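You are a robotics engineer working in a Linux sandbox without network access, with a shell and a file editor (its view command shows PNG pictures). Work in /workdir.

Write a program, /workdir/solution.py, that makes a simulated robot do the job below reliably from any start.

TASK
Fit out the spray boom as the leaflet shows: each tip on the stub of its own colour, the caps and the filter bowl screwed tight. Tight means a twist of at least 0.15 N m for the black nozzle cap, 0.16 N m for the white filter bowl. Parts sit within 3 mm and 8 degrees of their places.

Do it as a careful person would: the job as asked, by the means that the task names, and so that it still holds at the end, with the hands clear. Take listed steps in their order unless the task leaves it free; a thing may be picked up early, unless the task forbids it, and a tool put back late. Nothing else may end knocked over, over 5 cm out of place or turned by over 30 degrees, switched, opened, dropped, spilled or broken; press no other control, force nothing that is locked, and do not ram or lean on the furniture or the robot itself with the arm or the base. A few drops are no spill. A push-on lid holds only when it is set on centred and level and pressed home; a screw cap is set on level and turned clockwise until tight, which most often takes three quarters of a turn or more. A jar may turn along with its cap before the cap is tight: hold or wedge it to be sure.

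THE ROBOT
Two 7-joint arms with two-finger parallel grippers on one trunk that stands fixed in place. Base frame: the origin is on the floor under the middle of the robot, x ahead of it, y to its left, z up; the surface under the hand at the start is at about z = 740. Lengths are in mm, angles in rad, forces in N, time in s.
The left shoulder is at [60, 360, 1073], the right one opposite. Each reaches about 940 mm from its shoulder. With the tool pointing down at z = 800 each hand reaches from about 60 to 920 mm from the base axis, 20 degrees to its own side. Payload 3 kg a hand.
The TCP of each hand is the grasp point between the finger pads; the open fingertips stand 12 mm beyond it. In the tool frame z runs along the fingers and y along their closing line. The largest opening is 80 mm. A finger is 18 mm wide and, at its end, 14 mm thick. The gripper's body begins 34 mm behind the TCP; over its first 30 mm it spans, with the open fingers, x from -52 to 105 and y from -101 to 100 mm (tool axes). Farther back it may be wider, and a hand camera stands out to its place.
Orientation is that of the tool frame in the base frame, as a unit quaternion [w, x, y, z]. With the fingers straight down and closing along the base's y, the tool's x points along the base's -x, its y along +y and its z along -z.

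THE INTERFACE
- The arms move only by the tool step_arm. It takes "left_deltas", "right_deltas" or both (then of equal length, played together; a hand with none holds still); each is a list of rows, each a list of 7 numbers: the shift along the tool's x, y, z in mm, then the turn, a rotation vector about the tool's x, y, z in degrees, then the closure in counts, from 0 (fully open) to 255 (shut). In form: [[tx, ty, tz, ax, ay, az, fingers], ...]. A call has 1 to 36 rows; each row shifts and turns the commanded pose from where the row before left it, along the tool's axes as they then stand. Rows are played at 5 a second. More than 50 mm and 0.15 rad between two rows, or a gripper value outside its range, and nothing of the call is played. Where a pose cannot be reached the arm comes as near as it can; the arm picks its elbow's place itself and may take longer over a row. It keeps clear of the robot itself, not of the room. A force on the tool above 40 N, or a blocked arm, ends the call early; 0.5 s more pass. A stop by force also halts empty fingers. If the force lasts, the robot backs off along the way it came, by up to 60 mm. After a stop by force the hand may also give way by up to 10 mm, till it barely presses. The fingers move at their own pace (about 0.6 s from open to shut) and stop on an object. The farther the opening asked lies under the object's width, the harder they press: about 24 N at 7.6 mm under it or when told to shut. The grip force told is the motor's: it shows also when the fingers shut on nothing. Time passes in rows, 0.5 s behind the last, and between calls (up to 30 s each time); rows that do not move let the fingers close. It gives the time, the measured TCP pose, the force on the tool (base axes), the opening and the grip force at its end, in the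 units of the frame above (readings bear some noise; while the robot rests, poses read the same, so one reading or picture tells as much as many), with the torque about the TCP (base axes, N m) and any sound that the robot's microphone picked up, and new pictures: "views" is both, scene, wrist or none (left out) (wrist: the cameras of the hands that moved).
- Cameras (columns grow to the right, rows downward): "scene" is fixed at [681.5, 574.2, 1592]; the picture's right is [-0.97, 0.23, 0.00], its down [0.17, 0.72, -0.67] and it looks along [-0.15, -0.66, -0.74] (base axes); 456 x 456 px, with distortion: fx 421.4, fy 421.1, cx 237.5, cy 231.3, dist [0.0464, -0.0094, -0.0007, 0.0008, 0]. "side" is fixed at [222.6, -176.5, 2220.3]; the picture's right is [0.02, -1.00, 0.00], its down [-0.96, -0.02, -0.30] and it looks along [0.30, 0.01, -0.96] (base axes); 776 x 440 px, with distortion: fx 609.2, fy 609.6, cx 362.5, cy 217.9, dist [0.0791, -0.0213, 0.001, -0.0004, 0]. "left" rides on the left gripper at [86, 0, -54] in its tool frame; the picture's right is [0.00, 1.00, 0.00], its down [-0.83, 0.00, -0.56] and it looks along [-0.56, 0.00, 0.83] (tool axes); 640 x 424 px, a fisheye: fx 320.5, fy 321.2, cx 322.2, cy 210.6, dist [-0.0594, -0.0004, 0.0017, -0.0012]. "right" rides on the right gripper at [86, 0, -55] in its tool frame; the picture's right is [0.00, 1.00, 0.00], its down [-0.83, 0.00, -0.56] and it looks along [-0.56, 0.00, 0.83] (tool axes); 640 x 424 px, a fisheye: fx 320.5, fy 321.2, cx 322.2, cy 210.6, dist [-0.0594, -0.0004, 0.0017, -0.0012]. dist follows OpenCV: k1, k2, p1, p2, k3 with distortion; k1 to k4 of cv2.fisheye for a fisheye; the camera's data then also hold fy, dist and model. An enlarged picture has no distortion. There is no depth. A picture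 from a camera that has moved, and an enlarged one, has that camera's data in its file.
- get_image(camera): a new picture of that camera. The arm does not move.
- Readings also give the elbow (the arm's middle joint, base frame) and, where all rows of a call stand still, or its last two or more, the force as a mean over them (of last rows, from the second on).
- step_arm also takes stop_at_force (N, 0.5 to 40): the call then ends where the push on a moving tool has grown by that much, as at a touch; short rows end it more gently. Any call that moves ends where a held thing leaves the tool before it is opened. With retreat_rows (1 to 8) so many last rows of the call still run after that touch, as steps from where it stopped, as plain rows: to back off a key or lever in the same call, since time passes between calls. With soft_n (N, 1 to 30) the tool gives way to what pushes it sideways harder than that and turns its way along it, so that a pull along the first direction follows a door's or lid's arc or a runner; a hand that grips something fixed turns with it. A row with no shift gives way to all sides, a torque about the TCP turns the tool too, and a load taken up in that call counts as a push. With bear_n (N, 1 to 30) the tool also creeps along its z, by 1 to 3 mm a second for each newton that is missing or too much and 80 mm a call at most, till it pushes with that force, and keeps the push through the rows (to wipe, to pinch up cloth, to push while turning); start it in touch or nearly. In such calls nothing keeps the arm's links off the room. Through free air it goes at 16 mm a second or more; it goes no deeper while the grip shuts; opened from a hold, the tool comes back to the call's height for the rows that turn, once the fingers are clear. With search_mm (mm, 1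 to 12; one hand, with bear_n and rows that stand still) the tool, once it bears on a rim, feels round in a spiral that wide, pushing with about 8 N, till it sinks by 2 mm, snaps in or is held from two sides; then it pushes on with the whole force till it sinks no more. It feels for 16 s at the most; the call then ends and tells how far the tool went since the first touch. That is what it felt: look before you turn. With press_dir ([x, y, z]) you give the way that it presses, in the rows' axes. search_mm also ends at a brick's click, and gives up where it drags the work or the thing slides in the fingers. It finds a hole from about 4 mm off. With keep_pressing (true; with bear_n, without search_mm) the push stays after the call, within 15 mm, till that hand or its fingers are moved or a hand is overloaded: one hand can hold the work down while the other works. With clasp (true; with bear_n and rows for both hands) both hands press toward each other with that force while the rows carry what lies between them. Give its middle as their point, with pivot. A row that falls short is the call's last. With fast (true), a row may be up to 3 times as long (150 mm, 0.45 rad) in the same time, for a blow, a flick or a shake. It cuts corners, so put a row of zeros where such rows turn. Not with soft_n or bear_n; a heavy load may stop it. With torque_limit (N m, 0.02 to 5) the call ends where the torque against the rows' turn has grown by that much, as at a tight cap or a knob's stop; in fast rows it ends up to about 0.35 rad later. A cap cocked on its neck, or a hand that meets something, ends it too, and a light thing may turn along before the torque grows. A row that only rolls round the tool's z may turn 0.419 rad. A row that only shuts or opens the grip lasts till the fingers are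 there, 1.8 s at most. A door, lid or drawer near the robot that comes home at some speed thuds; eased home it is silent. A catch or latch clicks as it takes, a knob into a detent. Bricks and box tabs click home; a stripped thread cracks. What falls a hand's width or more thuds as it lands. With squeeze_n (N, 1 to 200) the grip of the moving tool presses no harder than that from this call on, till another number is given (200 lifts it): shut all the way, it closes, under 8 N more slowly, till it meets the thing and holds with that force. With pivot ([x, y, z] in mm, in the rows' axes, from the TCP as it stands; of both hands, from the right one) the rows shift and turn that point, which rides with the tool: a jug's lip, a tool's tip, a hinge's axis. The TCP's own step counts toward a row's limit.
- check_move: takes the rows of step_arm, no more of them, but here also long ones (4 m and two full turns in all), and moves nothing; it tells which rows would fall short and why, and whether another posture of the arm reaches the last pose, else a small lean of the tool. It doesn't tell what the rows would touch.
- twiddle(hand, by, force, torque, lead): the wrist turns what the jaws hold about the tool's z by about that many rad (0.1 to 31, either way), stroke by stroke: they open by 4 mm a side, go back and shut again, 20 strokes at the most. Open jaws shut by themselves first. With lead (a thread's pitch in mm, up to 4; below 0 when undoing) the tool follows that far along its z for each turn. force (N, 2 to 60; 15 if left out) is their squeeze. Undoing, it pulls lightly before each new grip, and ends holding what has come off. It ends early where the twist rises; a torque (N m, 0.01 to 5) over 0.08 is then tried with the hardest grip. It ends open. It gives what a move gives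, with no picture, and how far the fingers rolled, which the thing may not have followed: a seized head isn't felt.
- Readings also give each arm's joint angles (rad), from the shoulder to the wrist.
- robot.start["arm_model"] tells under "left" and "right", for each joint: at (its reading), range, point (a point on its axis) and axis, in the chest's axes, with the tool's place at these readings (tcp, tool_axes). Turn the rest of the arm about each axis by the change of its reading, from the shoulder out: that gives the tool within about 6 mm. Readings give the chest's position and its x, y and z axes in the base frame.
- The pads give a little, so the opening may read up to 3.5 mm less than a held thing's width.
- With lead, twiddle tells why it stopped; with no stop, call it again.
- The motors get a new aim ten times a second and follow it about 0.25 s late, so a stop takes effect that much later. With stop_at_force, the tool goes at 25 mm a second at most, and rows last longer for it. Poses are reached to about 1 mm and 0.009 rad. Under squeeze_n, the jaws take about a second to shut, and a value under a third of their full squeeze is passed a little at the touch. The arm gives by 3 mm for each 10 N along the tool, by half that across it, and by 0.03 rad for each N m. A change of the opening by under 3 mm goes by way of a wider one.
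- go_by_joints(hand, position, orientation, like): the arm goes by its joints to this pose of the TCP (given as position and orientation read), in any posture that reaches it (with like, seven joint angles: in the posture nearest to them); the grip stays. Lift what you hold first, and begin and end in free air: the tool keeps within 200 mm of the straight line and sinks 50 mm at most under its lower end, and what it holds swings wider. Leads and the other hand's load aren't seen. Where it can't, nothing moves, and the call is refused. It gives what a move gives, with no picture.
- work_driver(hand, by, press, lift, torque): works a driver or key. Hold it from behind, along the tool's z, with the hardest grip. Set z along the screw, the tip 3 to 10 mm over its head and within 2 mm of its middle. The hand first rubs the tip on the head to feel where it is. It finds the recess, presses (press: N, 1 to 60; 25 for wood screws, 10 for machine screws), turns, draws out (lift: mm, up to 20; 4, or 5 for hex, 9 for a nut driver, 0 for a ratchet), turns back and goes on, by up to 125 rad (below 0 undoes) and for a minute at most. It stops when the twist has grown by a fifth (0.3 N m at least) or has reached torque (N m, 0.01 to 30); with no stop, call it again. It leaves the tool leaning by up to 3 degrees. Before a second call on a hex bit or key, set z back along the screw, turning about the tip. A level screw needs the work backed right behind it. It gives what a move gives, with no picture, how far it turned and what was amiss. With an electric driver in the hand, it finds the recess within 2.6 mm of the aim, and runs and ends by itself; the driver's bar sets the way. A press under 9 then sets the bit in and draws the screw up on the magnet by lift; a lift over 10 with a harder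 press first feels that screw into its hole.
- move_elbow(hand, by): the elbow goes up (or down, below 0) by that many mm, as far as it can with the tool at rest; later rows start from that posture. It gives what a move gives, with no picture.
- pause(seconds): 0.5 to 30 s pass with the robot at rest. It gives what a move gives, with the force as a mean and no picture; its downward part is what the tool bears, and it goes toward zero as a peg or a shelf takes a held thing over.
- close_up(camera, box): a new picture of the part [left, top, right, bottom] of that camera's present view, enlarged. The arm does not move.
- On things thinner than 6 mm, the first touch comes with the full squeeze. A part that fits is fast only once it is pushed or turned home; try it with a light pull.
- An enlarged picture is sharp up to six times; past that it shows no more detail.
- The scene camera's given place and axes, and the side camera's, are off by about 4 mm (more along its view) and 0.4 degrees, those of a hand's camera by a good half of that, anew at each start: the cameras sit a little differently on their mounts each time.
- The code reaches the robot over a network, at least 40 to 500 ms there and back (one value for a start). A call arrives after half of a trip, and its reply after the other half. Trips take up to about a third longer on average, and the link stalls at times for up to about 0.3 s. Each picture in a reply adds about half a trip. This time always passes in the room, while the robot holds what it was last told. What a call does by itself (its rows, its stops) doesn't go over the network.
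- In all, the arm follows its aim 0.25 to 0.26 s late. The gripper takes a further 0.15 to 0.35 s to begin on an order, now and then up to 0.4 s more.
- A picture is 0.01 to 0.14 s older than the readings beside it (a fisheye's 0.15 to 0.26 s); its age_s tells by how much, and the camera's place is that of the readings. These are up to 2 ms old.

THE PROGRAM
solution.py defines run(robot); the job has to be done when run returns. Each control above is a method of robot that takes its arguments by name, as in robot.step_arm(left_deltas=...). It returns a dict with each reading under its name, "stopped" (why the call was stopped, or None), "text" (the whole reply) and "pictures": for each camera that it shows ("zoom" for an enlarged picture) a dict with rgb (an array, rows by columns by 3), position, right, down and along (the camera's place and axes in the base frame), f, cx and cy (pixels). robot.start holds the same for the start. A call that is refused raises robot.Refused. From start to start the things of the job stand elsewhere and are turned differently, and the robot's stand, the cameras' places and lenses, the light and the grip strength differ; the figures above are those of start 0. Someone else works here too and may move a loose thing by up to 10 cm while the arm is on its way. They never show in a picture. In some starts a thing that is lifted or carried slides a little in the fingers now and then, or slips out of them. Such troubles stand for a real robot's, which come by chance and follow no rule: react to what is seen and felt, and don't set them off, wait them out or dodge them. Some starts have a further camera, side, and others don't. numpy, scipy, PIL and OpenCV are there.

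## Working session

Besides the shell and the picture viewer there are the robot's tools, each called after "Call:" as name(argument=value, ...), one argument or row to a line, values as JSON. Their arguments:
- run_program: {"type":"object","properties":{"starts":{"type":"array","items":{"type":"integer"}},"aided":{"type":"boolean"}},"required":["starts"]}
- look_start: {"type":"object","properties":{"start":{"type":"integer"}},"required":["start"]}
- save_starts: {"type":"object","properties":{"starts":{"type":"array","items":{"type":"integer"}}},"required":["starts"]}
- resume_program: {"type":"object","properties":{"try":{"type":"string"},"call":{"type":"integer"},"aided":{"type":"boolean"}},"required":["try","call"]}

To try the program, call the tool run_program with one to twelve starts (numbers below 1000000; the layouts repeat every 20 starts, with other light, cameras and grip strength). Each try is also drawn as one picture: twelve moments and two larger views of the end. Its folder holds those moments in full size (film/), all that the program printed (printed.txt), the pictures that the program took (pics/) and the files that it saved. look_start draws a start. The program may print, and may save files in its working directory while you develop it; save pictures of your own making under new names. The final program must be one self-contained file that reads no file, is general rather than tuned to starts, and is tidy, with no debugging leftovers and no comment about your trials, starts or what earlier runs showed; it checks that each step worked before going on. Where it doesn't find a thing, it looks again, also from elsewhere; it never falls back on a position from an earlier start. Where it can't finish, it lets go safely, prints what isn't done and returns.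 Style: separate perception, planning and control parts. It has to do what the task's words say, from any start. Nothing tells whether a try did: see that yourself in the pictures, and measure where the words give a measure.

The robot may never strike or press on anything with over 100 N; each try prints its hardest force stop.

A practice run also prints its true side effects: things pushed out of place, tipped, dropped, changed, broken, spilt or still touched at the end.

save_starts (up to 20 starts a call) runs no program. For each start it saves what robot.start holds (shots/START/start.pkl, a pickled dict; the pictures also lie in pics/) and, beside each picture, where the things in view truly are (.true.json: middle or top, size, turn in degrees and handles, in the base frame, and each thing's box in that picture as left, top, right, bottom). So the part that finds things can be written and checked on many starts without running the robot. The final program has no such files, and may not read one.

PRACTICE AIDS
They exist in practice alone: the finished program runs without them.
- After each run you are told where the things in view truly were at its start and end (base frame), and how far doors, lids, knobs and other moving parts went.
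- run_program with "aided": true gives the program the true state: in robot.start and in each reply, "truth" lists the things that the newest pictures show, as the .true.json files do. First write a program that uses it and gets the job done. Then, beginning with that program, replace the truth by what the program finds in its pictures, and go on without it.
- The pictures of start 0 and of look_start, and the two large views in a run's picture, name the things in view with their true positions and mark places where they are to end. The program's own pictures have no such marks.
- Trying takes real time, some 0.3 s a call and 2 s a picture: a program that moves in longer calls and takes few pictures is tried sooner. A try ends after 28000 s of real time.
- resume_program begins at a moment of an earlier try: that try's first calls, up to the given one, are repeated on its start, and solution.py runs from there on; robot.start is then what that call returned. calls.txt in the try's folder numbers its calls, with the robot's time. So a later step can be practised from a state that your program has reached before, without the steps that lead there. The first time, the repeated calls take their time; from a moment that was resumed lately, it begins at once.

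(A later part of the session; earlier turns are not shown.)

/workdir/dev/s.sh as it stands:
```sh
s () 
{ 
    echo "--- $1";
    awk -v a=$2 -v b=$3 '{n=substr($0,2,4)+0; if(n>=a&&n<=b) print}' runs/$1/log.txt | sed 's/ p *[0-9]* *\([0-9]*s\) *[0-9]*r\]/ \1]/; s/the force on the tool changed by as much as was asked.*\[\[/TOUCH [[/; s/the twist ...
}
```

```bash
cd /workdir; cat src/e_job.py
```

```text
# ======================================================================================
# The job
# ======================================================================================

class Job:
    def __init__(self, robot):
        self.arms = {hand: Arm(robot, hand) for hand in SHOULDERS}
        self.active = "left"
        self.bench = None
        self.todo = [task for step in STEPS for task in step]
        self.fall = None        # where a part has fallen, till the boom has been looked over

    def loose(self, name):
        """How many parts of a kind are not on the boom yet."""
        return sum(kind == name and KINDS[kind] not in self.bench.sockets[socket].fitted for kind, socket in self.todo)

    # ---- Getting about

    def hands(self):
        """For each hand its yaw and the cost of using it."""
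        return {hand: (arm.aim.yaw, 0.0 if hand == self.active else 1.0) for hand, arm in self.arms.items()}

    def use(self, hand):
        """The arm of a hand, with the other one out of its way."""
        for arm in self.arms.values():
            if arm.hand != hand:
                self.park(arm)
        self.active = hand
        return self.arms[hand]

    def park(self, arm):
        if np.linalg.norm(arm.aim.position - PARKED[arm.hand].position) > 20:
            self.travel(arm, PARKED[arm.hand])

    def travel(self, arm, aim):
        """Go to an aim through free air; from a fresh posture, if the present one will not do."""
        if arm.wound and np.linalg.norm(aim.position - arm.aim.position) > 100:
            arm.unwind()
        try:
            arm.go(plan_route(self.bench, arm.hand, arm.aim, aim, arm.points()))
        except Stuck:
            arm.unwind()
            arm.go(plan_route(self.bench, arm.hand, arm.aim, aim, arm.points()))

    def can_travel(self, arm, *aims):
        try:
            legs = [plan_route(self.bench, arm.hand, *leg, arm.points()) for leg in zip((arm.aim, *aims), aims)]
        except Stuck:
            return False
        return arm.can([corner for leg in legs for corner in leg])

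    def face(self, hands, target, distance, down, **wishes):
        """Bring one of some hands to where it has a good view of a target; return its arm."""
        def looks(hand):
            yaw, extra = hands[hand]
            aims = plan_looks(self.bench, hand, target, distance, down, yaw, **wishes)
            return ((cost + extra, hand, aim) for cost, aim in aims)

        for _ in range(2):
            for _, hand, aim in islice(heapq.merge(*map(looks, hands), key=lambda look: look[0]), 8):
                arm = self.use(hand)
                if self.can_travel(arm, aim):
                    self.travel(arm, aim)
                    return arm
            self.arms[self.active].unwind()
        raise Stuck("no hand gets to where it could see")

    # ---- Getting to know the bench

    def find_boom(self):
        """From high up, find the stubs and the wall."""
        for x, left, right in ((480, 200, -330), (400, 100, -260), (560, 260, -300)):
            pictures, whole = [], []
            for hand, y in (("right", right), ("left", left)):
                self.arms[hand].follow([replace(self.arms[hand].aim, position=np.array([x, y, 1150.0]))])
            for hand, inward in (("right", 140), ("left", -140)):
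                arm = self.arms[hand]
                view = arm.view(Arm.WIDE)
                arm.tint = table_tint(view)
                pictures += map(arm.with_masks, (view, arm.view(np.add(Arm.WIDE, [inward, 0, inward, 0]))))
                whole.append(arm.with_masks(arm.view()))
            try:
                self.bench = Bench(find_stubs(pictures))
            except Trouble as trouble:
                print(f"Looking again: {trouble}")
                continue
            self.bench.wall = find_wall(whole + pictures, self.bench)
            return
        raise Trouble("the boom is not in sight")

    def calibrate(self):
        """Look at the sockets from several sides, to learn exactly where they and the cameras are."""
        sockets = sorted(self.bench.sockets.values(), key=lambda socket: -socket.mouth[1])
        sightings = []
        for hand, (outer, inner, neck), side in (("right", sockets[:1:-1], 1), ("left", sockets[:3], -1)):
            for socket, yaw, tilt, distance, down in (
                    (outer, 0, 0, 260, -5), (outer, -70, 0, 135, 8), (outer, 0, 0, 135, 8),
                    (inner, 0, 25, 135, 8), (inner, 0, -15, 135, 14), (inner, 70, 0, 135, 8), (inner, 150, 0, 135, 8),
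                    (neck, 60, 0, 150, 3), (neck, 0, 0, 150, 3)):
                with suppress(Stuck):
                    arm = self.face({hand: (side * yaw, 0)}, socket.mouth, distance, down, tilt=tilt)
                    sightings.append((hand, socket, arm.view_of(socket.mouth - 15 * UP, 38)))
        for hand, mount in calibrate(sightings, sockets).items():
            self.arms[hand].mount = mount

    def survey(self, yaw=0.0):
        """Look over all of the table for the boards, the leaflet and the loose parts."""
        pictures = []
        for hand, target in survey_targets(self.bench):
            with suppress(Stuck):
                arm = self.face({hand: (yaw, 0)}, target, 355, -11)
                pictures.append(arm.with_masks(arm.view(Arm.WIDE)))
        map_bench(pictures, self.bench)
        found = merge_parts([part for picture in pictures for part in find_parts(*picture, self.bench)])
        self.bench.parts = [part for name in KINDS
                            for part in [part for part in found if part.kind.name == name][:self.loose(name)]]

    def note_parts(self, arm):
        """Add the parts in a hand's view that are not known yet."""
        for part in merge_parts(find_parts(*arm.with_masks(arm.view(Arm.WIDE)), self.bench)):
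            least = 0.35 if self.lacking([part.kind.name]) else 0.5
            if part.score > least and self.loose(part.kind.name) and not any(map(part.overlaps, self.bench.parts)):
                self.bench.parts.append(part)

    def look_around(self, point):
        self.note_parts(self.face({hand: (0, extra) for hand, (_, extra) in self.hands().items()},
                                  np.r_[point[:2], TABLE], 340, -11))

    def lacking(self, names):
        return [name for name in names if sum(part.kind.name == name for part in self.bench.parts) < self.loose(name)]

    def find_missing(self, tasks):
        """Look for lacking parts: in a socket that one has fallen over, then all over the table."""
        names = sorted({kind.name for kind, _ in tasks})
        for kind, socket in tasks:
            if self.fall is not None and np.hypot(*(socket.mouth - self.fall)[:2]) < 40 and self.lacking([kind.name]):
                socket.fitted.append(kind)
                self.seat(kind, socket)
        for yaw in (0, -50, 50):
            if self.lacking(names):
                print(f"Looking for: {', '.join(self.lacking(names))}")
                self.survey(yaw)
        if self.lacking(names):
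            raise Hopeless(f"not found: {', '.join(self.lacking(names))}")

    # ---- Taking and leaving parts

    def sight(self, hands, part):
        """Look closely at a part and its neighbours; return whether it is as it was thought to be.

        A part that has turned up again where it was doubted is looked at from another side, and
        a clear shape will then do: the hand's shadow can spoil a colour.
        """
        shape, doubts = part.kind.shape, self.bench.doubts(part)
        hands = {hand: (yaw + (0, 60, -60)[doubts % 3], extra) for hand, (yaw, extra) in hands.items()}
        arm = self.face(hands, part.middle, 150 + shape.height / 2, 3, thing=part, radius=shape.radius)
        view, masks = arm.with_masks(arm.view_of(part.middle, 14 + np.hypot(shape.radius, shape.height / 2)))
        seen = locate(view, self.bench, part.kind, part.middle, 9)
        if not (seen.score > 0.42 and coloured(view, masks, seen) or seen.score > 0.5 and doubts):
            print(f"The {part.kind.name} is not where it was")
            self.bench.parts.remove(part)
            self.bench.doubted.append(part)
            self.look_around(part.middle)
            return False
        same = abs(seen.pose.lean - part.pose.lean) < 10
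        part.pose, part.score = seen.pose, seen.score
        self.note_parts(arm)
        return same

    def pick(self, arm, part, plan):
        arm.open(plan.opening)
        above = lifted(plan.pick.raised(15), arm.points(), OVER_PARTS)
        self.travel(arm, above)
        if arm.lower(plan.pick, 5, 5):
            arm.settle(plan.pick)
            if arm.close(part.kind, part.pose, plan.grip.width):
                self.bench.parts.remove(part)
                arm.go([plan.pick.raised(24)], 8)
                return
        self.bench.failed.append(plan.pick)
        arm.open(plan.opening)
        arm.go([above], 15)
        raise Trouble(f"the fingers did not get hold of the {part.kind.name}")

    def drag(self, part):
        """Draw a part away from whatever leaves the fingers no room."""
        drags = (islice(plan(self.bench, part, self.hands()), 6) for plan in (plan_pulls, plan_drags))
        for drag in chain.from_iterable(drags):
            arm = self.use(drag.hand)
            arm.open(drag.opening)
            if self.can_travel(arm, drag.start, drag.end):
                break
        else:
            raise Trouble(f"there is no way to take the {part.kind.name}")
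        print(f"Drawing the {part.kind.name} into the open")
        self.bench.failed.append(drag.start)
        entry = drag.end if drag.opening else drag.start
        self.travel(arm, lifted(entry.raised(15), arm.points(), OVER_PARTS))
        arm.lower(entry.raised(8), 5, 4)
        if drag.opening:
            arm.lower(drag.end, 2.5, 3)
            arm.lower(drag.start, 2, 3)
            arm.shut()
            arm.lower(drag.end.raised(1), 2, 8)
            arm.open(drag.opening + 3)
            arm.lower(drag.end.raised(1), 2.5, 8)
        else:
            arm.lower(drag.start.raised(-2), 1.5, 3)
            arm.follow([arm.aim.raised(-1.5)])
            arm.lower(replace(drag.end, position=np.r_[drag.end.position[:2], arm.aim.position[2]]), 2, 12)
        arm.lower(arm.aim.raised(24), 5, 8)
        self.bench.parts.remove(part)
        self.look_around(part.middle + drag.end.position - drag.start.position)

    def check_grip(self, arm):
        """See where the part is in the fingers; return whether it is near where it was thought to be."""
        grip, expected = arm.grip, arm.held_pose()
        shape = grip.kind.shape
        view = arm.view_of(expected.at(shape.height / 2), 12 + np.hypot(shape.radius, shape.height / 2))
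        pose, score = locate_held(view, shape, expected, arm.axes[:, 1], grip.hold)
        if score < 0.3:
            raise Trouble(f"the {grip.kind.name} is not clear in the fingers")
        arm.note_grip(grip.kind, pose, grip.width)
        return np.linalg.norm(arm.grip.pose.foot - grip.pose.foot) < 3 and abs(arm.grip.pitch - grip.pitch) < 4

    def let_go(self, arm):
        arm.open(arm.grip.width + 8)
        arm.go([arm.aim.raised(24)], 8)

    def set_down(self, arm, shared=False, look=True):
        """Leave the held part on a free spot of the table, upright if the grip allows."""
        bench, blocks = self.bench, self.bench.obstacles()
        spots = free_spots(bench, blocks, shared)
        for _ in range(3):
            places = islice(plan_setting_down(bench, blocks, spots, arm.hand, arm.grip, arm.aim.yaw), 20)
            place = next((aim for _, aim in places if self.can_travel(arm, aim.raised(30), aim)), None)
            if place is None:
                raise Trouble("there is no room to put a part down")
            self.travel(arm, place.raised(30))
            if not look or self.check_grip(arm):
                break
        arm.lower(place.raised(12), 5, 3)
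        arm.lower(place.raised(-0.7), 1.5, 3)
        kind, pose = arm.grip.kind, arm.held_pose()
        self.let_go(arm)
        if look and pose.lean < kind.shape.rights_from:
            bench.parts.append(Part(kind, resting(kind.shape, pose.foot, TABLE)))
        else:
            self.look_around(pose.foot)

    # ---- Fitting

    def insert(self, arm, socket):
        """Put the held part in or on a socket and let go of it."""
        kind = arm.grip.kind

        def aim_at(height=None):
            _, place = plan_insertion(self.bench, arm.hand, arm.grip, socket, arm.aim.yaw)
            if place is None:
                raise Trouble(f"the {kind.name} cannot be put in as it is held")
            foot = place.place(arm.grip.pose.foot)
            return place if height is None else place.raised(socket.mouth[2] + height - foot[2])

        for ahead, left, force in ((0, 0, 4), (0, 0, 8), (1, 0, 8), (-1, 0, 8), (0, 1, 8), (0, -1, 8)):
            for _ in range(3):
                self.travel(arm, aim_at(kind.meets + 16))
                if self.check_grip(arm):
                    break
            offset = ahead * heading(arm.aim.yaw) + left * heading(arm.aim.yaw + 90)
            near, place = (replace(aim, position=aim.position + offset) for aim in (aim_at(kind.meets + 3), aim_at()))
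            arm.settle(near, arm.grip.pose.foot)
            arm.lower(place, 2.5, force)
            if arm.held_pose().foot[2] - socket.mouth[2] < kind.guided:
                socket.fitted.append(kind)
                return self.let_go(arm)
            print(f"The {kind.name} catches on the {socket.name} socket")
            arm.go([near.raised(8)], 8)
        raise Trouble(f"the {kind.name} does not go into the {socket.name} socket")

    def inspect(self, kind, socket, highest):
        """How far the foot of a part is over the mouth of its socket; None if it is not seen upright there.

        A part that seems to be higher than it should is looked at from other sides too.
        """
        target, rises = socket.mouth + max(0.0, kind.seat + kind.shape.height / 2) * UP, []
        for turn in (0, 50, -100):
            hands = {hand: (yaw + turn, extra) for hand, (yaw, extra) in self.hands().items()}
            arm = self.face(hands, target, 135 + kind.shape.height, 2, thing=socket)
            rise = locate_fitted(arm.view_of(target, 14 + 0.7 * kind.shape.height), kind, socket)
            if rise is not None:
                rises.append(rise)
                if rise < highest:
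                    break
        return min(rises, default=None)

    def over_fitted(self, kind, socket, rise):
        """Bring open fingers, pointing down, around a part on its socket; return their arm."""
        hand, aim = plan_regrasp(kind, socket, rise, self.hands())
        arm = self.use(hand)
        arm.open(2 * kind.shape.radius + 16)
        self.travel(arm, aim.raised(25))
        if arm.lower(aim, 5, 5):
            arm.settle(aim)
        return arm

    def seat(self, kind, socket):
        """See that a part sits as it should, or take it and put it in anew; return whether it is there at all."""
        for _ in range(3):
            rise = self.inspect(kind, socket, kind.seat + 2.5)
            if rise is not None and rise < kind.seat + 2.5:
                return True
            print(f"The {kind.name} is not seen to sit right on the {socket.name} socket")
            rise = kind.seat + 2 if rise is None else rise
            arm = self.over_fitted(kind, socket, rise)
            socket.fitted.remove(kind)
            if not arm.close(kind, Pose(socket.mouth + rise * UP), 2 * kind.shape.radius):
                arm.open(2 * kind.shape.radius + 16)
                arm.go([arm.aim.raised(24)], 8)
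                return False
            self.insert(arm, socket)
        raise Trouble(f"the {kind.name} will not sit on the {socket.name} socket")

    def tighten(self, kind, socket):
        """Screw a part down till it takes well over the twist that is asked for, and see that it is home."""
        for torque in TWISTS:
            rise = max(kind.tight, kind.seat - socket.turned * LEAD / (2 * np.pi))
            rolled, stiff = self.over_fitted(kind, socket, rise).twist(12, torque)
            socket.turned += rolled
            if stiff:
                run_down = socket.turned > 0.75 * (kind.seat - kind.tight) * 2 * np.pi / LEAD
                rise = self.inspect(kind, socket, kind.tight + 2.5)
                if run_down if rise is None else rise < kind.tight + 2.5:
                    return
        raise Hopeless(f"the {kind.name} on the {socket.name} socket does not screw down")

    def complete(self, kind, socket):
        """Make sure of a part that has been let go on its socket."""
        if not socket.turned and not self.seat(kind, socket):
            raise Dropped(f"the {kind.name} is not on the {socket.name} socket", socket.mouth)
        if kind.tight is not None:
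            self.tighten(kind, socket)
        self.todo.remove((kind.name, socket.name))
        self.bench.parts = [part for part in self.bench.parts if self.loose(part.kind.name)]
        print(f"Fitted: {kind.name} on the {socket.name} socket")

    def fetch(self, tasks):
        """Bring one part to its socket, or nearer to it."""
        part, socket = plan_pairing(self.bench, tasks, self.hands())
        plan = next(plan_transfers(self.bench, part, socket, self.hands()), None)
        if plan is None:
            if self.sight(self.hands(), part):
                self.drag(part)
            return
        if not self.sight({plan.hand: (plan.pick.yaw, 0)}, part):
            return
        arm = self.arms[plan.hand]
        for plan in islice(plan_transfers(self.bench, part, socket, {arm.hand: (arm.aim.yaw, 0)}), 8):
            if self.can_travel(arm, plan.pick, plan.place):
                break
            self.bench.failed.append(plan.pick)
        else:
            raise Trouble(f"the {arm.hand} hand cannot take the {part.kind.name}")
        self.pick(arm, part, plan)
        if plan.direct:
            self.insert(arm, socket)
        else:
            self.set_down(arm, shared=part.pose.lean < 10)

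    # ---- Keeping order

    def review(self):
        """A falling part can knock another one off: have those looked at again that stand loose on the boom."""
        self.fall = None
        for socket in self.bench.sockets.values():
            for kind in socket.fitted[-1:]:
                if not socket.turned and kind.shape is not STRAINER and (kind.name, socket.name) not in self.todo:
                    self.todo.append((kind.name, socket.name))

    def advance(self):
        """Do the next thing that the first unfinished step needs."""
        step = next(step for step in STEPS if any(task in self.todo for task in step))
        tasks = [(KINDS[kind], self.bench.sockets[socket]) for kind, socket in step if (kind, socket) in self.todo]
        begun = [(kind, socket) for kind, socket in tasks if kind in socket.fitted]
        if begun:
            self.complete(*begun[0])
        elif self.lacking([kind.name for kind, _ in tasks]):
            self.find_missing(tasks)
        elif self.fall is not None:
            self.review()
        else:
            self.fetch(tasks)

    def recover(self, trouble):
        """Bring the hand at work into the open and empty it, and look for a part that has fallen."""
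        arm = self.arms[self.active]
        if isinstance(trouble, Dropped):
            self.fall = trouble.position
        arm.unwind()
        if arm.grip is not None:
            self.set_down(arm, look=False)
        if isinstance(trouble, Dropped):
            self.look_around(trouble.position)

    def fit_next(self):
        """Work, and get over troubles, till one more part is fitted."""
        before, trouble, troubles = len(self.todo), None, 0
        for _ in range(60):
            try:
                if trouble is not None:
                    self.recover(trouble)
                    trouble = None
                self.advance()
            except Hopeless:
                raise
            except Trouble as new:
                print(f"Trouble: {new}")
                trouble, troubles = new, troubles + 1
            if len(self.todo) < before:
                return
            if troubles > 12:
                break
        raise Trouble("too many things went wrong")

    def finish(self):
        """Put down what is held and take the hands away."""
        for arm in sorted(self.arms.values(), key=lambda arm: arm.hand != self.active):
            if self.bench is not None:
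                if arm.grip is not None:
                    self.set_down(arm, look=False)
                self.park(arm)


def run(robot):
    job = Job(robot)
    try:
        job.find_boom()
        job.calibrate()
        job.survey()
        while job.todo:
            job.fit_next()
    except (Trouble, robot.Refused) as trouble:
        print(f"Stopped: {trouble}")
    try:
        job.finish()
    except (Trouble, robot.Refused) as trouble:
        print(f"The hands are not put away: {trouble}")
    for kind, socket in job.todo:
        print(f"Not done: {kind} on the {socket} socket")
    if not job.todo:
        print("The boom is fitted out")
```

```bash
cd /workdir; cat src/b_perception.py; cat dev/build.sh; cat dev/hook.py; cat dev/x_drop.py
```

```text
# ======================================================================================
# Perception
# ======================================================================================

class View:
    """A picture with its camera; mount is the camera's calibrated offset (mm, then rad)."""

    def __init__(self, picture, mount=None):
        self.picture = picture
        self.rgb = picture["rgb"]
        self.focal = picture["f"]
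        self.adjust(np.zeros(6) if mount is None else mount)

    def adjust(self, mount):
        given = Rotation.from_matrix(np.c_[self.picture["right"], self.picture["down"], self.picture["along"]])
        self.eye = self.picture["position"] + given.apply(mount[:3])
        self.axes = (given * Rotation.from_rotvec(mount[3:])).as_matrix()

    def project(self, points):
        return pixels(self.picture, (points - self.eye) @ self.axes)

    def shows(self, points, border=3):
        uv = self.project(points)
        return ((uv >= border) & (uv < np.array(self.rgb.shape[1::-1]) - border)).all(-1)

    def point(self, uv, height):
        """The point at that height which a pixel of an enlarged picture shows."""
        ray = self.axes @ np.r_[(np.asarray(uv) - [self.picture["cx"], self.picture["cy"]]) / self.focal, 1]
        return self.eye + ray * (height - self.eye[2]) / ray[2]

    def scale(self, point):
        """Pixels to the mm at a point."""
        return float(np.linalg.norm(self.project(point + self.axes[:, 0]) - self.project(point)))


def pixels(lens, local):
    """Pixels of points given in a camera's own axes."""
    flat = local[..., :2] / np.maximum(local[..., 2:], 1e-3)
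    if lens.get("model") == "fisheye":
        tangent = np.maximum(np.linalg.norm(flat, axis=-1, keepdims=True), 1e-9)
        angle = np.arctan(tangent)
        flat = flat / tangent * angle * np.polyval([*lens["dist"][::-1], 1], angle ** 2)
    return flat * [lens["f"], lens.get("fy", lens["f"])] + [lens["cx"], lens["cy"]]


@lru_cache(maxsize=3)
def tones(view, blur):
    """A picture, smoothed, on a scale that has about the same grain in light and shade."""
    return cv2.GaussianBlur(np.sqrt(view.rgb.astype(np.float32) + 8) * 16, (0, 0), blur)


def sample(image, uv):
    uv = uv.astype(np.float32)
    return cv2.remap(image, uv[..., 0], uv[..., 1], cv2.INTER_LINEAR, borderMode=cv2.BORDER_REPLICATE)


# ---- Shapes: finding a known solid by its edges

def outline(view, shape, pose, cover=None):
    """The edges of a shape that the camera sees: points, tangents and weights.

    cover is (shape, point) of a solid on the same axis that hides some of it.
    """
    to_eye = view.eye - pose.foot
    front = unit(to_eye - (to_eye @ pose.axis) * pose.axis + [1e-6, 2e-6, 3e-6])
    frame = np.array([front, np.cross(pose.axis, front), pose.axis])
    eye = frame @ to_eye
    spacing = shape.radius / 12
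    pieces = []
    for radius, height, weight in shape.rims:
        a = np.linspace(0, 2 * np.pi, max(16, int(2 * np.pi * radius / spacing)), endpoint=False)
        pieces.append(np.c_[radius * np.cos(a), radius * np.sin(a), height + 0 * a,
                            -np.sin(a), np.cos(a), 0 * a, weight + 0 * a])
    for radius, low, high, weight in shape.walls:
        if eye[0] > 1.5 * radius:
            x = radius ** 2 / eye[0]
            heights = np.arange(low, high, spacing * np.linalg.norm(eye) / eye[0])
            for y in np.sqrt(radius ** 2 - x ** 2) * np.array([-1, 1]):
                pieces.append(np.array([[x, y, z, 0, 0, 1, weight] for z in heights]))
    edges = np.vstack(pieces)
    rays = edges[:, None, :3] + unit(eye - edges[:, :3])[:, None] * np.geomspace(0.5, 70, 36)[:, None]
    hidden = shape.contains(rays).any(1)
    if cover is not None:
        hidden |= cover[0].contains(rays - frame @ (cover[1] - pose.foot)).any(1)
    edges = edges[~hidden]
    return pose.foot + edges[:, :3] @ frame, edges[:, 3:6] @ frame, edges[:, 6]


def across(view, points, tangents):
    """Pixels of edge points, and the directions across the edge there."""
    uv = view.project(points)
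    along = unit(view.project(points + 0.01 * tangents) - uv)
    return uv, np.c_[-along[:, 1], along[:, 0]]


def search(view, shape, poses, span, cover=None, level=True):
    """The best of some poses, each shifted by up to span, and its score (1: all edges there).

    The shift is level, or else square to the line of sight.
    """
    middle = poses[0].at(shape.height / 2)
    scale = view.scale(middle)
    zoom = min(1.5, 26 / shape.radius / scale)
    shifts = int(np.ceil(span * scale * zoom))
    half = shifts + int((np.ptp(shape.section[:, 1]) + shape.radius + 25) * scale * zoom)
    corner = view.project(middle) - half / zoom
    grid = np.dstack(np.meshgrid(*[np.arange(2 * half + 1.0)] * 2)) / zoom + corner
    patch = sample(tones(view, round(max(0.6, 0.7 / zoom), 1)), grid)
    down, right = np.gradient(patch, axis=(0, 1))
    xx, yy, xy = (right * right).sum(2), (down * down).sum(2), (right * down).sum(2)
    slant = np.array([xx - yy, 2 * xy]) / (xx + yy + 12)
    windows = np.lib.stride_tricks.sliding_window_view(slant, (2 * shifts + 1,) * 2, (1, 2))
    best, best_score = poses[0], -1.0
    for pose in poses:
        points, tangents, weights = outline(view, shape, pose, cover)
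        if len(points) < 10:
            continue
        uv, normals = across(view, points, tangents)
        x, y = np.clip(np.round((uv - corner) * zoom).astype(int) - shifts, 0, windows.shape[1] - 1).T
        wanted = np.array([normals[:, 0] ** 2 - normals[:, 1] ** 2, 2 * normals.prod(1)]) * weights / weights.sum()
        scores = np.tensordot(wanted.astype(np.float32), windows[:, y, x], 2)
        row, column = np.unravel_index(scores.argmax(), scores.shape)
        if scores[row, column] > best_score:
            centre = points.mean(0)
            plane = np.eye(3)[:2] if level else np.linalg.svd([centre - view.eye])[2][1:]
            rate = (view.project(centre + plane) - view.project(centre)).T
            step = np.linalg.solve(rate, np.array([column - shifts, row - shifts]) / zoom) @ plane
            best, best_score = Pose(pose.foot + step, pose.axis), float(scores[row, column])
    return best, best_score


def nearest_edges(view, points, tangents, reach):
    """For model edges, the picture's edges within reach (pixels), with how sure each is."""
    uv, normals = across(view, points, tangents)
    offsets = np.arange(-np.ceil(reach) - 2, np.ceil(reach) + 3)
    profile = sample(tones(view, 1.0), uv[:, None] + normals[:, None] * offsets[:, None])
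    strength = np.linalg.norm(profile[:, 2:] - profile[:, :-2], axis=2) / 2
    before, here, after = strength[:, :-2], strength[:, 1:-1], strength[:, 2:]
    peaks = ((here >= before) & (here > after)) * here * np.exp(-(offsets[2:-2] / reach) ** 2)
    pick = np.arange(len(uv)), peaks.argmax(1)
    a, b, c = before[pick], here[pick], after[pick]
    offset = offsets[2:-2][pick[1]] + np.clip(0.5 * (a - c) / np.minimum(a - 2 * b + c, -1e-6), -0.5, 0.5)
    sure = (peaks[pick] > 0) * view.shows(points) * b ** 2 / (b ** 2 + 9)
    return uv + normals * offset[:, None], normals, sure


def refine(view, shape, pose, shifts, turns=(), cover=None):
    """Fit a pose closely to the picture's edges.

    shifts (mm) and turns (rotation vectors, rad) are the ways in which it may move, each as long
    as it is likely to be off.
    """
    shifts, turns = np.reshape(shifts, (-1, 3)), np.reshape(turns, (-1, 3))
    start, pivot = pose, pose.at(shape.height / 2)
    scale = view.scale(pivot)

    def posed(amounts):
        turn = Rotation.from_rotvec(amounts[len(shifts):] @ turns)
        return Pose(pivot + turn.apply(start.foot - pivot) + amounts[:len(shifts)] @ shifts, turn.apply(start.axis))

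    amounts = np.zeros(len(shifts) + len(turns))
    for reach in np.maximum(np.array([0.09, 0.07, 0.05, 0.04, 0.04, 0.04]) * shape.radius ** 0.5 * 3 * scale, 1.5):
        points, tangents, weights = outline(view, shape, pose, cover)
        if len(points) < 10:
            break
        found, normals, sure = nearest_edges(view, points, tangents, reach)
        uv = view.project(points)
        miss = ((found - uv) * normals).sum(1)
        motions = [*shifts[:, None], *(np.cross(turn, points - pivot) for turn in turns)]
        rates = np.array([((view.project(points + 0.01 * m) - uv) * normals).sum(1) * 100 for m in motions]).T
        trust = weights * sure ** 2 / (1 + (2 * miss / reach) ** 2) / (0.3 * scale) ** 2
        amounts = amounts + np.linalg.solve((rates.T * trust) @ rates + np.eye(len(amounts)),
                                            rates.T @ (trust * miss) - amounts)
        pose = posed(amounts)
    return pose


def locate(view, bench, kind, near, span, enough=1.0):
    """The loose part of a kind near a point: standing, upside down or lying, as it fits best."""
    shape, pixel = kind.shape, view.project(near)
    stances = [(0.0, [(0, 0)]), *((0.04, list(product([lean], range(0, 360, 12)))) for lean in shape.lying)]
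    if shape.upended is not None:
        stances.append((shape.upended, [(180, 0)]))
    floors = {TABLE, *(floor[6] for floor in bench.floors())}
    best = Part(kind, None, -1.0)
    for (handicap, stance), floor in product(stances, floors):
        middle = view.point(pixel, resting(shape, near, floor, stance[0][0]).at(shape.height / 2)[2])
        if bench.floor_at(middle, -span - 6) <= floor <= bench.floor_at(middle, span + 6) and (
                best.score < enough or handicap == 0):
            pose, score = search(view, shape, [resting(shape, middle, floor, *angles) for angles in stance], span)
            part = Part(kind, pose, score - handicap)
            if not bench.floor_at(part.middle, -3) <= floor <= bench.floor_at(part.middle, 8):
                part.score -= 0.2
            best = max(best, part, key=lambda part: part.score)
    if best.pose is not None:
        best.pose = refine(view, shape, best.pose, 2 * np.eye(3)[:2], [0.15 * UP] if 10 < best.pose.lean < 170 else [])
    return best


def locate_held(view, shape, expected, closing, hold):
    """The pose of a part that is pinched at some height between fingers closing along a direction, and its score.

    One picture tells little of its depth: a clear shift is taken as a slide up or down, and its
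    pitch changes only on clear evidence.
    """
    pinch = expected.at(hold)
    sight = unit(pinch - view.eye)
    square = np.cross(sight, closing)
    pitches = Rotation.from_rotvec(np.outer((-45, -32, -22, -14, 14, 22, 32, 45), closing), degrees=True)
    axes = pitches.apply(expected.axis)
    pose, score = search(view, shape, [expected], 2, level=False)
    for poses in ([expected], [Pose(pinch - hold * axis, axis) for axis in axes]):
        other, other_score = search(view, shape, poses, 9, level=False)
        if other_score > score + 0.12:
            pose, score = other, other_score
    pose = refine(view, shape, pose, [square, closing, sight], [0.1 * closing])
    axis = pose.axis if np.linalg.norm(np.cross(pose.axis, expected.axis)) > 1.2 / shape.height else expected.axis
    middle = pinch + (shape.height / 2 - hold) * axis
    shift = (pose.at(shape.height / 2) - middle) @ square
    slide = UP / square[2] if abs(shift) > 0.9 and abs(square[2]) > 0.3 else square
    return refine(view, shape, Pose(pinch - hold * axis + shift * slide, axis), [slide, closing]), score


def locate_fitted(view, kind, socket):
    """How far the foot of a part is over the mouth of its socket; None unless it is seen upright there."""
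    shape, mouth, lowest = kind.shape, socket.mouth, kind.seat if kind.tight is None else kind.tight
    cover = (TIP if shape is CAP else socket.shape, mouth)
    upright = [Pose(mouth + rise * UP) for rise in np.arange(lowest - 1, kind.meets + 1)]
    cocked = [resting(shape, mouth, mouth[2] + lowest, *angles) for angles in product((16, 26), range(0, 360, 30))]
    pose, score = search(view, shape, upright, 0.6, cover)
    if score < max(0.45, search(view, shape, cocked, 1.5, cover)[1] - 0.08):
        return None
    pose = refine(view, shape, Pose(np.r_[mouth[:2], pose.foot[2]]), np.diag([0.1, 0.1, 1.0]), cover=cover)
    if shape is STRAINER and not lighter_than_mouth(view, outline(view, shape, pose, cover)[0], socket):
        return None
    return float(pose.foot[2] - mouth[2])


def lighter_than_mouth(view, points, socket):
    """Whether what lies within some points is lighter than the rim of a stub; its empty bore is darker."""
    brightness, outside = tints(view)[..., 2], np.ones(view.rgb.shape[:2], np.uint8)
    blot(view, outside, points)
    rim = view.project(socket.mouth + 9.4 * np.array([heading(angle) for angle in range(0, 360, 6)]))
    within = brightness[outside == 0]
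    return len(within) > 0 and np.percentile(within, 75) > np.median(sample(brightness, rim[None])) + 0.15


def calibrate(sightings, sockets):
    """Offsets of the hand cameras, and the sockets' exact places, from (hand, socket, view)s."""
    hands = sorted({hand for hand, _, _ in sightings})
    mounts = {hand: np.zeros(6) for hand in hands}
    heights = np.array([socket.mouth[2] for socket in sockets])

    def apply(values):
        mounts.update(zip(hands, values[:6 * len(hands)].reshape(-1, 6)))
        for socket, mouth in zip(sockets, values[6 * len(hands):].reshape(-1, 3)):
            socket.mouth = mouth.copy()

    def misses(values):
        apply(values)
        out = [(np.array([socket.mouth[2] for socket in sockets]) - heights) / 0.15]
        out += [mount / [3, 3, 3, 0.005, 0.005, 0.005] for mount in mounts.values()]
        for hand, socket, view, local in seen:
            view.adjust(mounts[hand])
            miss, sight = view.eye + view.axes @ local - socket.mouth, unit(view.axes @ local)
            out.append((miss - 0.8 * sight * (sight @ miss)) * 1500 / np.linalg.norm(local))
        return np.concatenate(out)

    for span in (12, 3, 2):
        seen = []
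        for hand, socket, view in sightings:
            view.adjust(mounts[hand])
            pose, score = search(view, socket.shape, [Pose(socket.mouth)], span)
            if score > 0.35:
                pose = refine(view, socket.shape, pose, 3 * np.eye(3))
                seen.append((hand, socket, view, (pose.foot - view.eye) @ view.axes))
        values = np.concatenate([*mounts.values(), *(socket.mouth for socket in sockets)])
        apply(least_squares(misses, values, loss="soft_l1", f_scale=2.0, x_scale="jac").x)
    if {socket for _, socket, _, _ in seen} != set(sockets) or len(seen) < 0.7 * len(sightings):
        raise Trouble("the boom's stubs are not clear in the pictures")
    return mounts


# ---- Colours: what is where on the bench

def tints(view):
    """Red and blue against green, and brightness, as logarithms."""
    red, green, blue = np.log(cv2.GaussianBlur(view.rgb, (0, 0), 1.0).astype(np.float32) + 4).transpose(2, 0, 1)
    return np.dstack([red - green, blue - green, (red + green + blue) / 3])


def table_tint(view):
    """The commonest colour of a picture that shows mostly table."""
    values = tints(view)[::4, ::4].reshape(-1, 3)
    counts, reds, blues = np.histogram2d(values[:, 0], values[:, 1], np.linspace(-0.6, 0.6, 81))
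    row, column = np.unravel_index(cv2.GaussianBlur(counts, (0, 0), 1.0).argmax(), counts.shape)
    return np.array([reds[row:row + 2].mean(), blues[column:column + 2].mean()])


def colour_masks(view, tint):
    """Which pixels have which colour, judged against the table's own."""
    values = tints(view)
    few = values[::4, ::4].reshape(-1, 3)
    table = np.r_[tint, np.median(few[:, 2])]
    for _ in range(3):
        close = few[np.abs(few[:, :2] - table[:2]).max(1) < 0.06]
        if len(close) > 500:
            table = np.median(close, 0)
    red, blue, bright = (values - table).transpose(2, 0, 1)
    return {
        "table": (np.abs(red) < 0.07) & (blue > -0.11) & (blue < 0.055) & (bright > -0.8),
        "white": (np.abs(red + 0.04) < 0.1) & (blue > 0.055) & (blue < 0.22) & (bright > -0.42),
        "black": (np.abs(red + 0.02) < 0.12) & (blue > 0.045) & (bright < -0.55),
        "wood": (np.abs(red - 0.19) < 0.1) & (blue < -0.15) & (blue > -0.45),
        "brass": (np.abs(red - 0.21) < 0.13) & (blue < -0.47) & (blue > -1.1),
        "yellow": (np.abs(red - 0.14) < 0.16) & (blue < -1.1),
        "orange": (red > 0.36) & (red < 0.9) & (blue < -0.4),
        "red": (red > 0.65) & (blue > -0.35),
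        "green": (red < -0.5) & (blue < 0.05),
        "blue": (red < -0.22) & (blue > 0.5)}


def blobs(view, mask, height):
    """The patches of a mask, largest first, as (place at that height, area in square mm)."""
    mask = cv2.morphologyEx(mask.astype(np.uint8), cv2.MORPH_OPEN, np.ones((3, 3)))
    _, _, stats, centres = cv2.connectedComponentsWithStats(mask)
    places = [view.point(centre, height) for centre in centres[1:]]
    areas = [size / view.scale(place) ** 2 for size, place in zip(stats[1:, 4], places)]
    return sorted(zip(places, areas), key=lambda blob: -blob[1])


def find_stubs(pictures):
    """The mouth of each stub, roughly, from (view, masks) that show the coloured rings."""
    stubs = {}
    for colour in COLOURS:
        found = []
        for view, masks in pictures:
            for place, area in blobs(view, masks[colour], RING)[:3]:
                if area > 450:
                    found.append(search(view, STUB, [Pose(np.r_[place[:2], STUB_MOUTH])], 14))
        pose, score = max(found, key=lambda match: match[1], default=(None, 0))
        if score < 0.3:
            raise Trouble(f"the {colour} stub is not in sight")
        stubs[colour] = pose.foot
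    spread = np.linalg.svd(list(stubs.values()) - np.mean(list(stubs.values()), 0))[1]
    if spread[1] > 15 or not 230 < spread[0] < 290:
        raise Trouble("the stubs that were found do not make a boom")
    return stubs


def chart(pictures, points, names):
    """For points over the table: which of them are in sight, and which show which colours."""
    seen = np.zeros(points.shape[:2], bool)
    shown = {name: seen.copy() for name in names}
    for view, masks in pictures:
        inside = view.shows(points)
        columns, rows = np.round(view.project(points[inside])).astype(int).T
        seen |= inside
        for name in names:
            shown[name][inside] |= masks[name][rows, columns]
    return seen, shown


def find_wall(pictures, bench):
    """How far to the right bare table is seen."""
    lefts = np.arange(-250, -900, -4.0)
    _, shown = chart(pictures, bench.place(*np.meshgrid(np.arange(-160, 60, 4.0), lefts)), ["table"])
    ends = np.flatnonzero(shown["table"].mean(1) < 0.15)
    return float(lefts[ends[0] if len(ends) else -1])


def map_bench(pictures, bench):
    """Enter the bare table, the wooden boards and the leaflet."""
    cell = 2.0
    grid = bench.place(*np.meshgrid(np.arange(-330, 440, cell), np.arange(bench.wall + 20, 660, cell)), TABLE + 10)
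    _, shown = chart(pictures, grid, ["table", "wood", "white"])
    table = cv2.morphologyEx(shown["table"].astype(np.uint8), cv2.MORPH_OPEN, np.ones((3, 3)))
    bench.rim = cv2.convexHull(grid[cv2.erode(table, np.ones((9, 9))) > 0][:, :2].astype(np.float32))
    bench.bare = grid[::10, ::10][cv2.erode(table, np.ones((21, 21)), borderValue=0)[::10, ::10] > 0] - 10 * UP

    def patches(mask, least):
        mask = cv2.morphologyEx((mask & (table == 0)).astype(np.uint8), cv2.MORPH_CLOSE, np.ones((3, 3)))
        _, labels, stats, _ = cv2.connectedComponentsWithStats(cv2.morphologyEx(mask, cv2.MORPH_OPEN, np.ones((7, 7))))
        return [labels == k for k in np.argsort(-stats[:, 4]) if k and stats[k, 4] * cell ** 2 > least]

    bench.boards = []
    for patch in patches(shown["wood"], 4000):
        (x, y), (length, width), angle = cv2.minAreaRect(grid[patch][:, :2].astype(np.float32))
        height = 20 if min(length, width) > 85 else 12
        bench.boards.append([x, y, angle, length / 2, width / 2, 0, TABLE + height, TABLE])
    for patch in patches(shown["white"], 8000)[:1]:
        rows = np.flatnonzero(patch.any(1))
        front = grid[rows, patch[rows].argmax(1)]
        slope, offset, _, _ = theilslopes(front[:, 0], front[:, 1], method="joint")
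        along = front[np.abs(front[:, 0] - offset - slope * front[:, 1]) < 10, 1]
        middle = (along.min() + along.max()) / 2
        bench.leaflet = (np.array([offset + slope * middle, middle, TABLE + 4]), unit(np.array([1, -slope, 0])),
                         max(np.ptp(along) / 2, 205.0) + 5)


def blot(view, free, corners):
    """Take what a convex body hides out of a mask."""
    if len(corners) > 2 and ((corners - view.eye) @ view.axes[:, 2] > 20).all():
        hull = cv2.convexHull(np.round(view.project(corners)).astype(np.int32))
        cv2.fillConvexPoly(free, hull, 0)


def find_parts(view, masks, bench):
    """The loose parts that a wide picture from a hand's camera shows."""
    free = np.ones(view.rgb.shape[:2], np.uint8)
    fingers = np.array(list(product((-PAD - 3, PAD + 3), (-70, 70), (-25, FINGERTIP + 3))))
    blot(view, free, view.eye + (fingers - CAMERA) @ CAMERA_AXES.T @ view.axes.T)
    for block in bench.boom():
        blot(view, free, corners_of(block, 2))
    if bench.leaflet is not None:
        middle, away, half_width = bench.leaflet
        rise = 200 * (UP + np.tan(np.radians(bench.LEAFLET_LEAN)) * away)
        blot(view, free, np.array([middle + side * half_width * np.cross(UP, away) + up * rise
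                                   for side in (-1, 1) for up in (0, 1)]))
    parts = []
    for kind in KINDS.values():
        size = np.pi * kind.shape.radius ** 2
        for place, area in blobs(view, masks[kind.colour] & (free > 0), TABLE + 0.7 * kind.shape.height):
            column, row = view.project(place).astype(int)
            if not 0.25 < area / size < 3.2 or not free[row, column]:
                continue
            if bench.from_screens(place) < 0 or bench.from_edge(place) < 0:
                continue
            part = locate(view, bench, kind, place, 6 + kind.shape.height / 4, enough=0.55)
            if part.score > (0.25 if kind.shape is TIP else 0.4) and coloured(view, masks, part):
                part.score -= 0.1 * bench.doubts(part)
                parts.append(part)
                blot(view, free, corners_of(block_of(part), 1.5))
    return [part for part in parts if bench.doubts(part) < 5]


def coloured(view, masks, part):
    """Whether a part's colour fills much of its outline, and not its surroundings."""
    kind, inside = part.kind, np.ones(view.rgb.shape[:2], np.uint8)
    blot(view, inside, outline(view, kind.shape, part.pose)[0])
    away = cv2.distanceTransform(inside, cv2.DIST_L2, 3) / view.scale(part.middle)
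    mask, around = masks[kind.colour], (away > 1.5) & (away < 4)
    least = 0.15 if kind.shape in (STRAINER, SCREEN) else 0.3
    return bool(around.any() and (away == 0).any() and mask[away == 0].mean() > mask[around].mean() + least)


def merge_parts(parts):
    """Of several sightings of one place, keep the clearest."""
    kept = []
    for part in sorted(parts, key=lambda part: -part.score):
        if not any(part.overlaps(other) for other in kept):
            kept.append(part)
    return kept
#!/bin/bash
# build.sh [dev [extra.py]]
cd /workdir; cat src/[a-z]_*.py > solution.py
if [ "$1" = dev ]; then cat dev/hook.py >> solution.py; [ -n "$2" ] && cat $2 >> solution.py; fi
python3 -c "import ast;ast.parse(open('solution.py').read())" && wc -l solution.py


# ---------------- practice log (not part of the final program)
import time as _time, traceback as _tb, pickle as _pk, builtins as _bi
np.set_printoptions(precision=2,suppress=True,linewidth=200)
_S={'t0':_time.time(),'clock':0,'n':0,'pics':0,'truth':[]}
_log=open('log.txt','w'); _mv=open('moves.txt','w')
def _p(*a):
    _bi.print(f"[{_S['n']:4d} p{_S['pics']:3d} {_S['clock']:6.0f}s {_time.time()-_S['t0']:5.0f}r]",*a,file=_log,flush=True)
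def print(*a):
    _p('##',*a)
    if str(a[0]).startswith(('Stopped','The boom','The hands')): _bi.print(_S['n'],*a)
class _Rob:
    def __init__(s,r): s.r=r; s.start=r.start; s.Refused=r.Refused
    def __getattr__(s,name):
        def call(**k):
            _S['n']+=1
            r=getattr(s.r,name)(**k); _S['clock']=r.get('clock',_S['clock']); _S['pics']+=len(r.get('pictures') or {})
            t=r.get('truth')
            if t: _S['truth']=t['things'] if isinstance(t,dict) else t
            if r.get('stopped'): _p('   stop',name,r['stopped'][:110],[r.get(h+'_force') for h in('left','right')])
            if name=='check_move' and 'fall short' in r['text']: _p('   short',r['text'][:300].replace('\n',' '))
            if name in('step_arm','twiddle','go_by_joints','move_elbow'):
                h=k.get('hand') or ('left' if 'left_deltas' in k else 'right')
                extra=[l for l in r['text'].split('\n') if not l.startswith(('clock','left_','right_','chest','left joints','right joints','stops so far'))]
                _bi.print(_S['n'],name,h,len(k.get(h+'_deltas',[])),r[h+'_position'],r[h+'_joint angles'],r[h+'_elbow'],r[h+'_opening'],r[h+'_ft_torque'],' | '.join(extra)[:400],file=_mv,flush=True)
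            return r
        return call
def _true(kind,p):
    c=[t for t in _S['truth'] if t['name'].split()[-1]==kind.name.split()[-1] and np.linalg.norm(np.array(t['centre'])-p)<25]
    if not c: return ''
    t=min(c,key=lambda t:np.linalg.norm(np.array(t['centre'])-p)); return f"ERR {p-t['centre']} tilt {t.get('tilt')}"
def _wrap(owner,name,after=None,before=None):
    f=owner[name] if isinstance(owner,dict) else getattr(owner,name)
    def g(*a,**k):
        if before: before(*a,**k)
        r=f(*a,**k)
        if after: after(r,*a,**k)
        return r
    if isinstance(owner,dict): owner[name]=g
    else: setattr(owner,name,g)
_A=lambda a:f"{a.position.round(1)} yaw {a.yaw:.0f} tilt {a.tilt:.0f}"
_G=globals()
_wrap(_G,'calibrate',lambda r,s,so:_p('calib rms 0',{h:(m[:3].round(2).tolist(),(m[3:]*1000).round(1).tolist()) for h,m in r.items()},[x.mouth.round(2).tolist() for x in so]))
def _sv(r,j,*a):
    b=j.bench; _p('survey wall',b.wall,'leaf',b.leaflet,'boards',np.round(b.boards).tolist()); _pk.dump(({k:v for k,v in b.__dict__.items() if k not in('parts','sockets','failed','doubted')},{k:s.mouth for k,s in b.sockets.items()},[(p.kind.name,p.pose.foot,p.pose.axis,p.score) for p in b.parts],{h:(a.mount,a.tint) for h,a in j.arms.items()}),open('bench.pkl','wb'))
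    for p in b.parts: _p('    ',p.kind.name,p.middle.round(1),round(p.pose.lean),'%.2f'%p.score)
_wrap(Job,'survey',_sv)
_wrap(Job,'sight',lambda r,j,h,p:_p('sight',r,j.active,p.kind.name,p.middle,'lean %.0f dir %.0f score %.2f'%(p.pose.lean,bearing(p.pose.axis),p.score),_true(p.kind,p.middle),'known',len(j.bench.parts)))
_wrap(Job,'pick',lambda r,j,a,p,pl:_p('  picked op',a.read('opening'),'grip',a.grip.pose.foot,'pitch %.1f'%a.grip.pitch,'elbow',a.read('elbow')),lambda j,a,p,pl:_p('  plan',pl.hand,'direct' if pl.direct else 'RELAY','pick',_A(pl.pick),'op',pl.opening,'place',_A(pl.place)))
_wrap(_G,'locate_held',lambda r,v,sh,e,c,h:_p('  held score %.2f'%r[1],'shift',r[0].at(sh.height/2)-e.at(sh.height/2),'turn %.1f'%np.degrees(np.cross(e.axis,r[0].axis)@c),[_true(k,r[0].at(sh.height/2)) for k in KINDS.values() if k.shape is sh][0]))
_wrap(Job,'let_go',None,lambda j,a:_p('  let go at',a.held_pose().foot,'lean %.1f'%a.held_pose().lean,'F',a.read('force'),'op',a.read('opening')))
_wrap(_G,'locate_fitted',lambda r,v,k,s:_p('  fitted',k.name,s.name,'rise %.1f score %.2f'%((99,0) if r is None else (r,1)),_true(k,s.mouth+((k.seat if r is None else r)+k.shape.height/2)*UP)))
_wrap(Arm,'twist',lambda r,a,by,t:_p('  twist',a.hand,by,r,_A(a.aim)))
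_wrap(Arm,'unwind',lambda r,a:_p('## unwound',a.hand,_A(a.aim),a.read('joint angles')),lambda a:_p('  unwinding',_A(a.aim),a.read('joint angles')))
_wrap(Job,'look_around',lambda r,j,p:_p('  looked around',p,'known',len(j.bench.parts)))
_run=run
def run(robot):
    try: _run(_Rob(robot))
    except Exception: _p(_tb.format_exc()); _bi.print(_tb.format_exc()[-900:])
    _p('end'); _bi.print('end',_S['n'],'calls',_S['pics'],'pics','%.0f s'%_S['clock'],'%.0f real'%(_time.time()-_S['t0']),'%.0f cpu'%_time.process_time(),__import__('resource').getrusage(0).ru_maxrss//1024,'MB')

_D={'rng':None,'n':0}
_st=Arm._step
def _drop(s,rows,**o):
    if _D['rng'] is None: _D['rng']=np.random.default_rng(int(abs(s.robot.start['left_position'][1])*1013+s.robot.start['pictures']['left']['rgb'].sum()%1000))
    r=_D['rng']
    if s.grip is not None and not o and len(rows)>=8 and abs(s.grip.pitch)<35 and _D['n']<6 and r.random()<{'strainer':0.12,'core':0.2,'cap':0.3,'screen':0.5,'bowl':0.5}.get(s.grip.kind.name,0.25):
        _D['n']+=1; k=int(r.integers((len(rows)-4)*(r.random()<0.4),len(rows)-3)); op=round(255*(1-(s.grip.width+12)/80))
        _st(s,[x[:6]+[op] if i>=k else x for i,x in enumerate(rows[:k+3])]); _st(s,[s._rest()],squeeze_n=18)
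        _p('## TEST DROP',s.grip.kind.name,s.read('position'))
        return 'test drop'
    return _st(s,rows,**o)
Arm._step=_drop
_wrap(Job,'drag',None,lambda j,p:_p('## drag',p.kind.name,p.middle,'lean %.0f dir %.0f'%(p.pose.lean,bearing(p.pose.axis))))
```

```bash
cd /workdir; . dev/s.sh; s 032_start71 370 392 | cut -c1-260; grep -n "" runs/032_start71/calls.txt | sed -n 380,390p | cut -c1-200
```

```text
--- 032_start71
[ 374 519s]   picked op 12.6 grip [-21.56  -0.    -4.2 ] pitch -131.7 elbow [ 340.   195.6 1099. ]
[ 378 525s]   held score 0.59 shift [-0.46  0.03  0.01] turn 0.0 ERR [-0.29 -0.03  0.01] tilt 80
[ 380 530s]   let go at [ 428.24 -302.25  744.72] lean 79.4 F [-1.   0.1  1.3] op 12.6
[ 383 533s]    short left hand would fall short: row 10, 11 (row 10: the arm would meet the other arm; short by 23.0 mm and 0.0 rad; no clear posture reaches the last pose from here; it does with the 
[ 386 544s]    stop step_arm stopped in row 11 (left hand): the force on the tool passed its limit at 66 N (the readings are from after the [[-0.3, 2.3, 1.4], [-1.1, 1.1, 0.1]]
[ 386 544s] ## Trouble: the left hand was stopped: stopped in row 11 (left hand): the force on the tool passed its limit at 66 N (the readings are from after the stop) (hand on the other arm); the com
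[ 386 544s]   unwinding [ 405.6 -189.1  993.4] yaw -20 tilt -1 [ 0.52  0.42  0.55  1.78 -0.24  0.98  0.81]
[ 390 550s] ## unwound left [479.6 149.9 999.7] yaw 0 tilt 0 [ 0.41 -0.14  0.05  2.43  0.01  0.86  0.46]
[ 390 550s] ## Looking for: strainer
380:380 530.1 s step_arm
381:381 531.3 s step_arm
382:382 532.7 s step_arm
383:383 532.9 s check_move
384:384 533.1 s check_move
385:385 541.0 s step_arm
386:386 544.1 s step_arm
387:387 545.1 s step_arm
388:388 547.7 s step_arm
389:389 548.7 s step_arm
390:390 550.0 s go_by_joints
```

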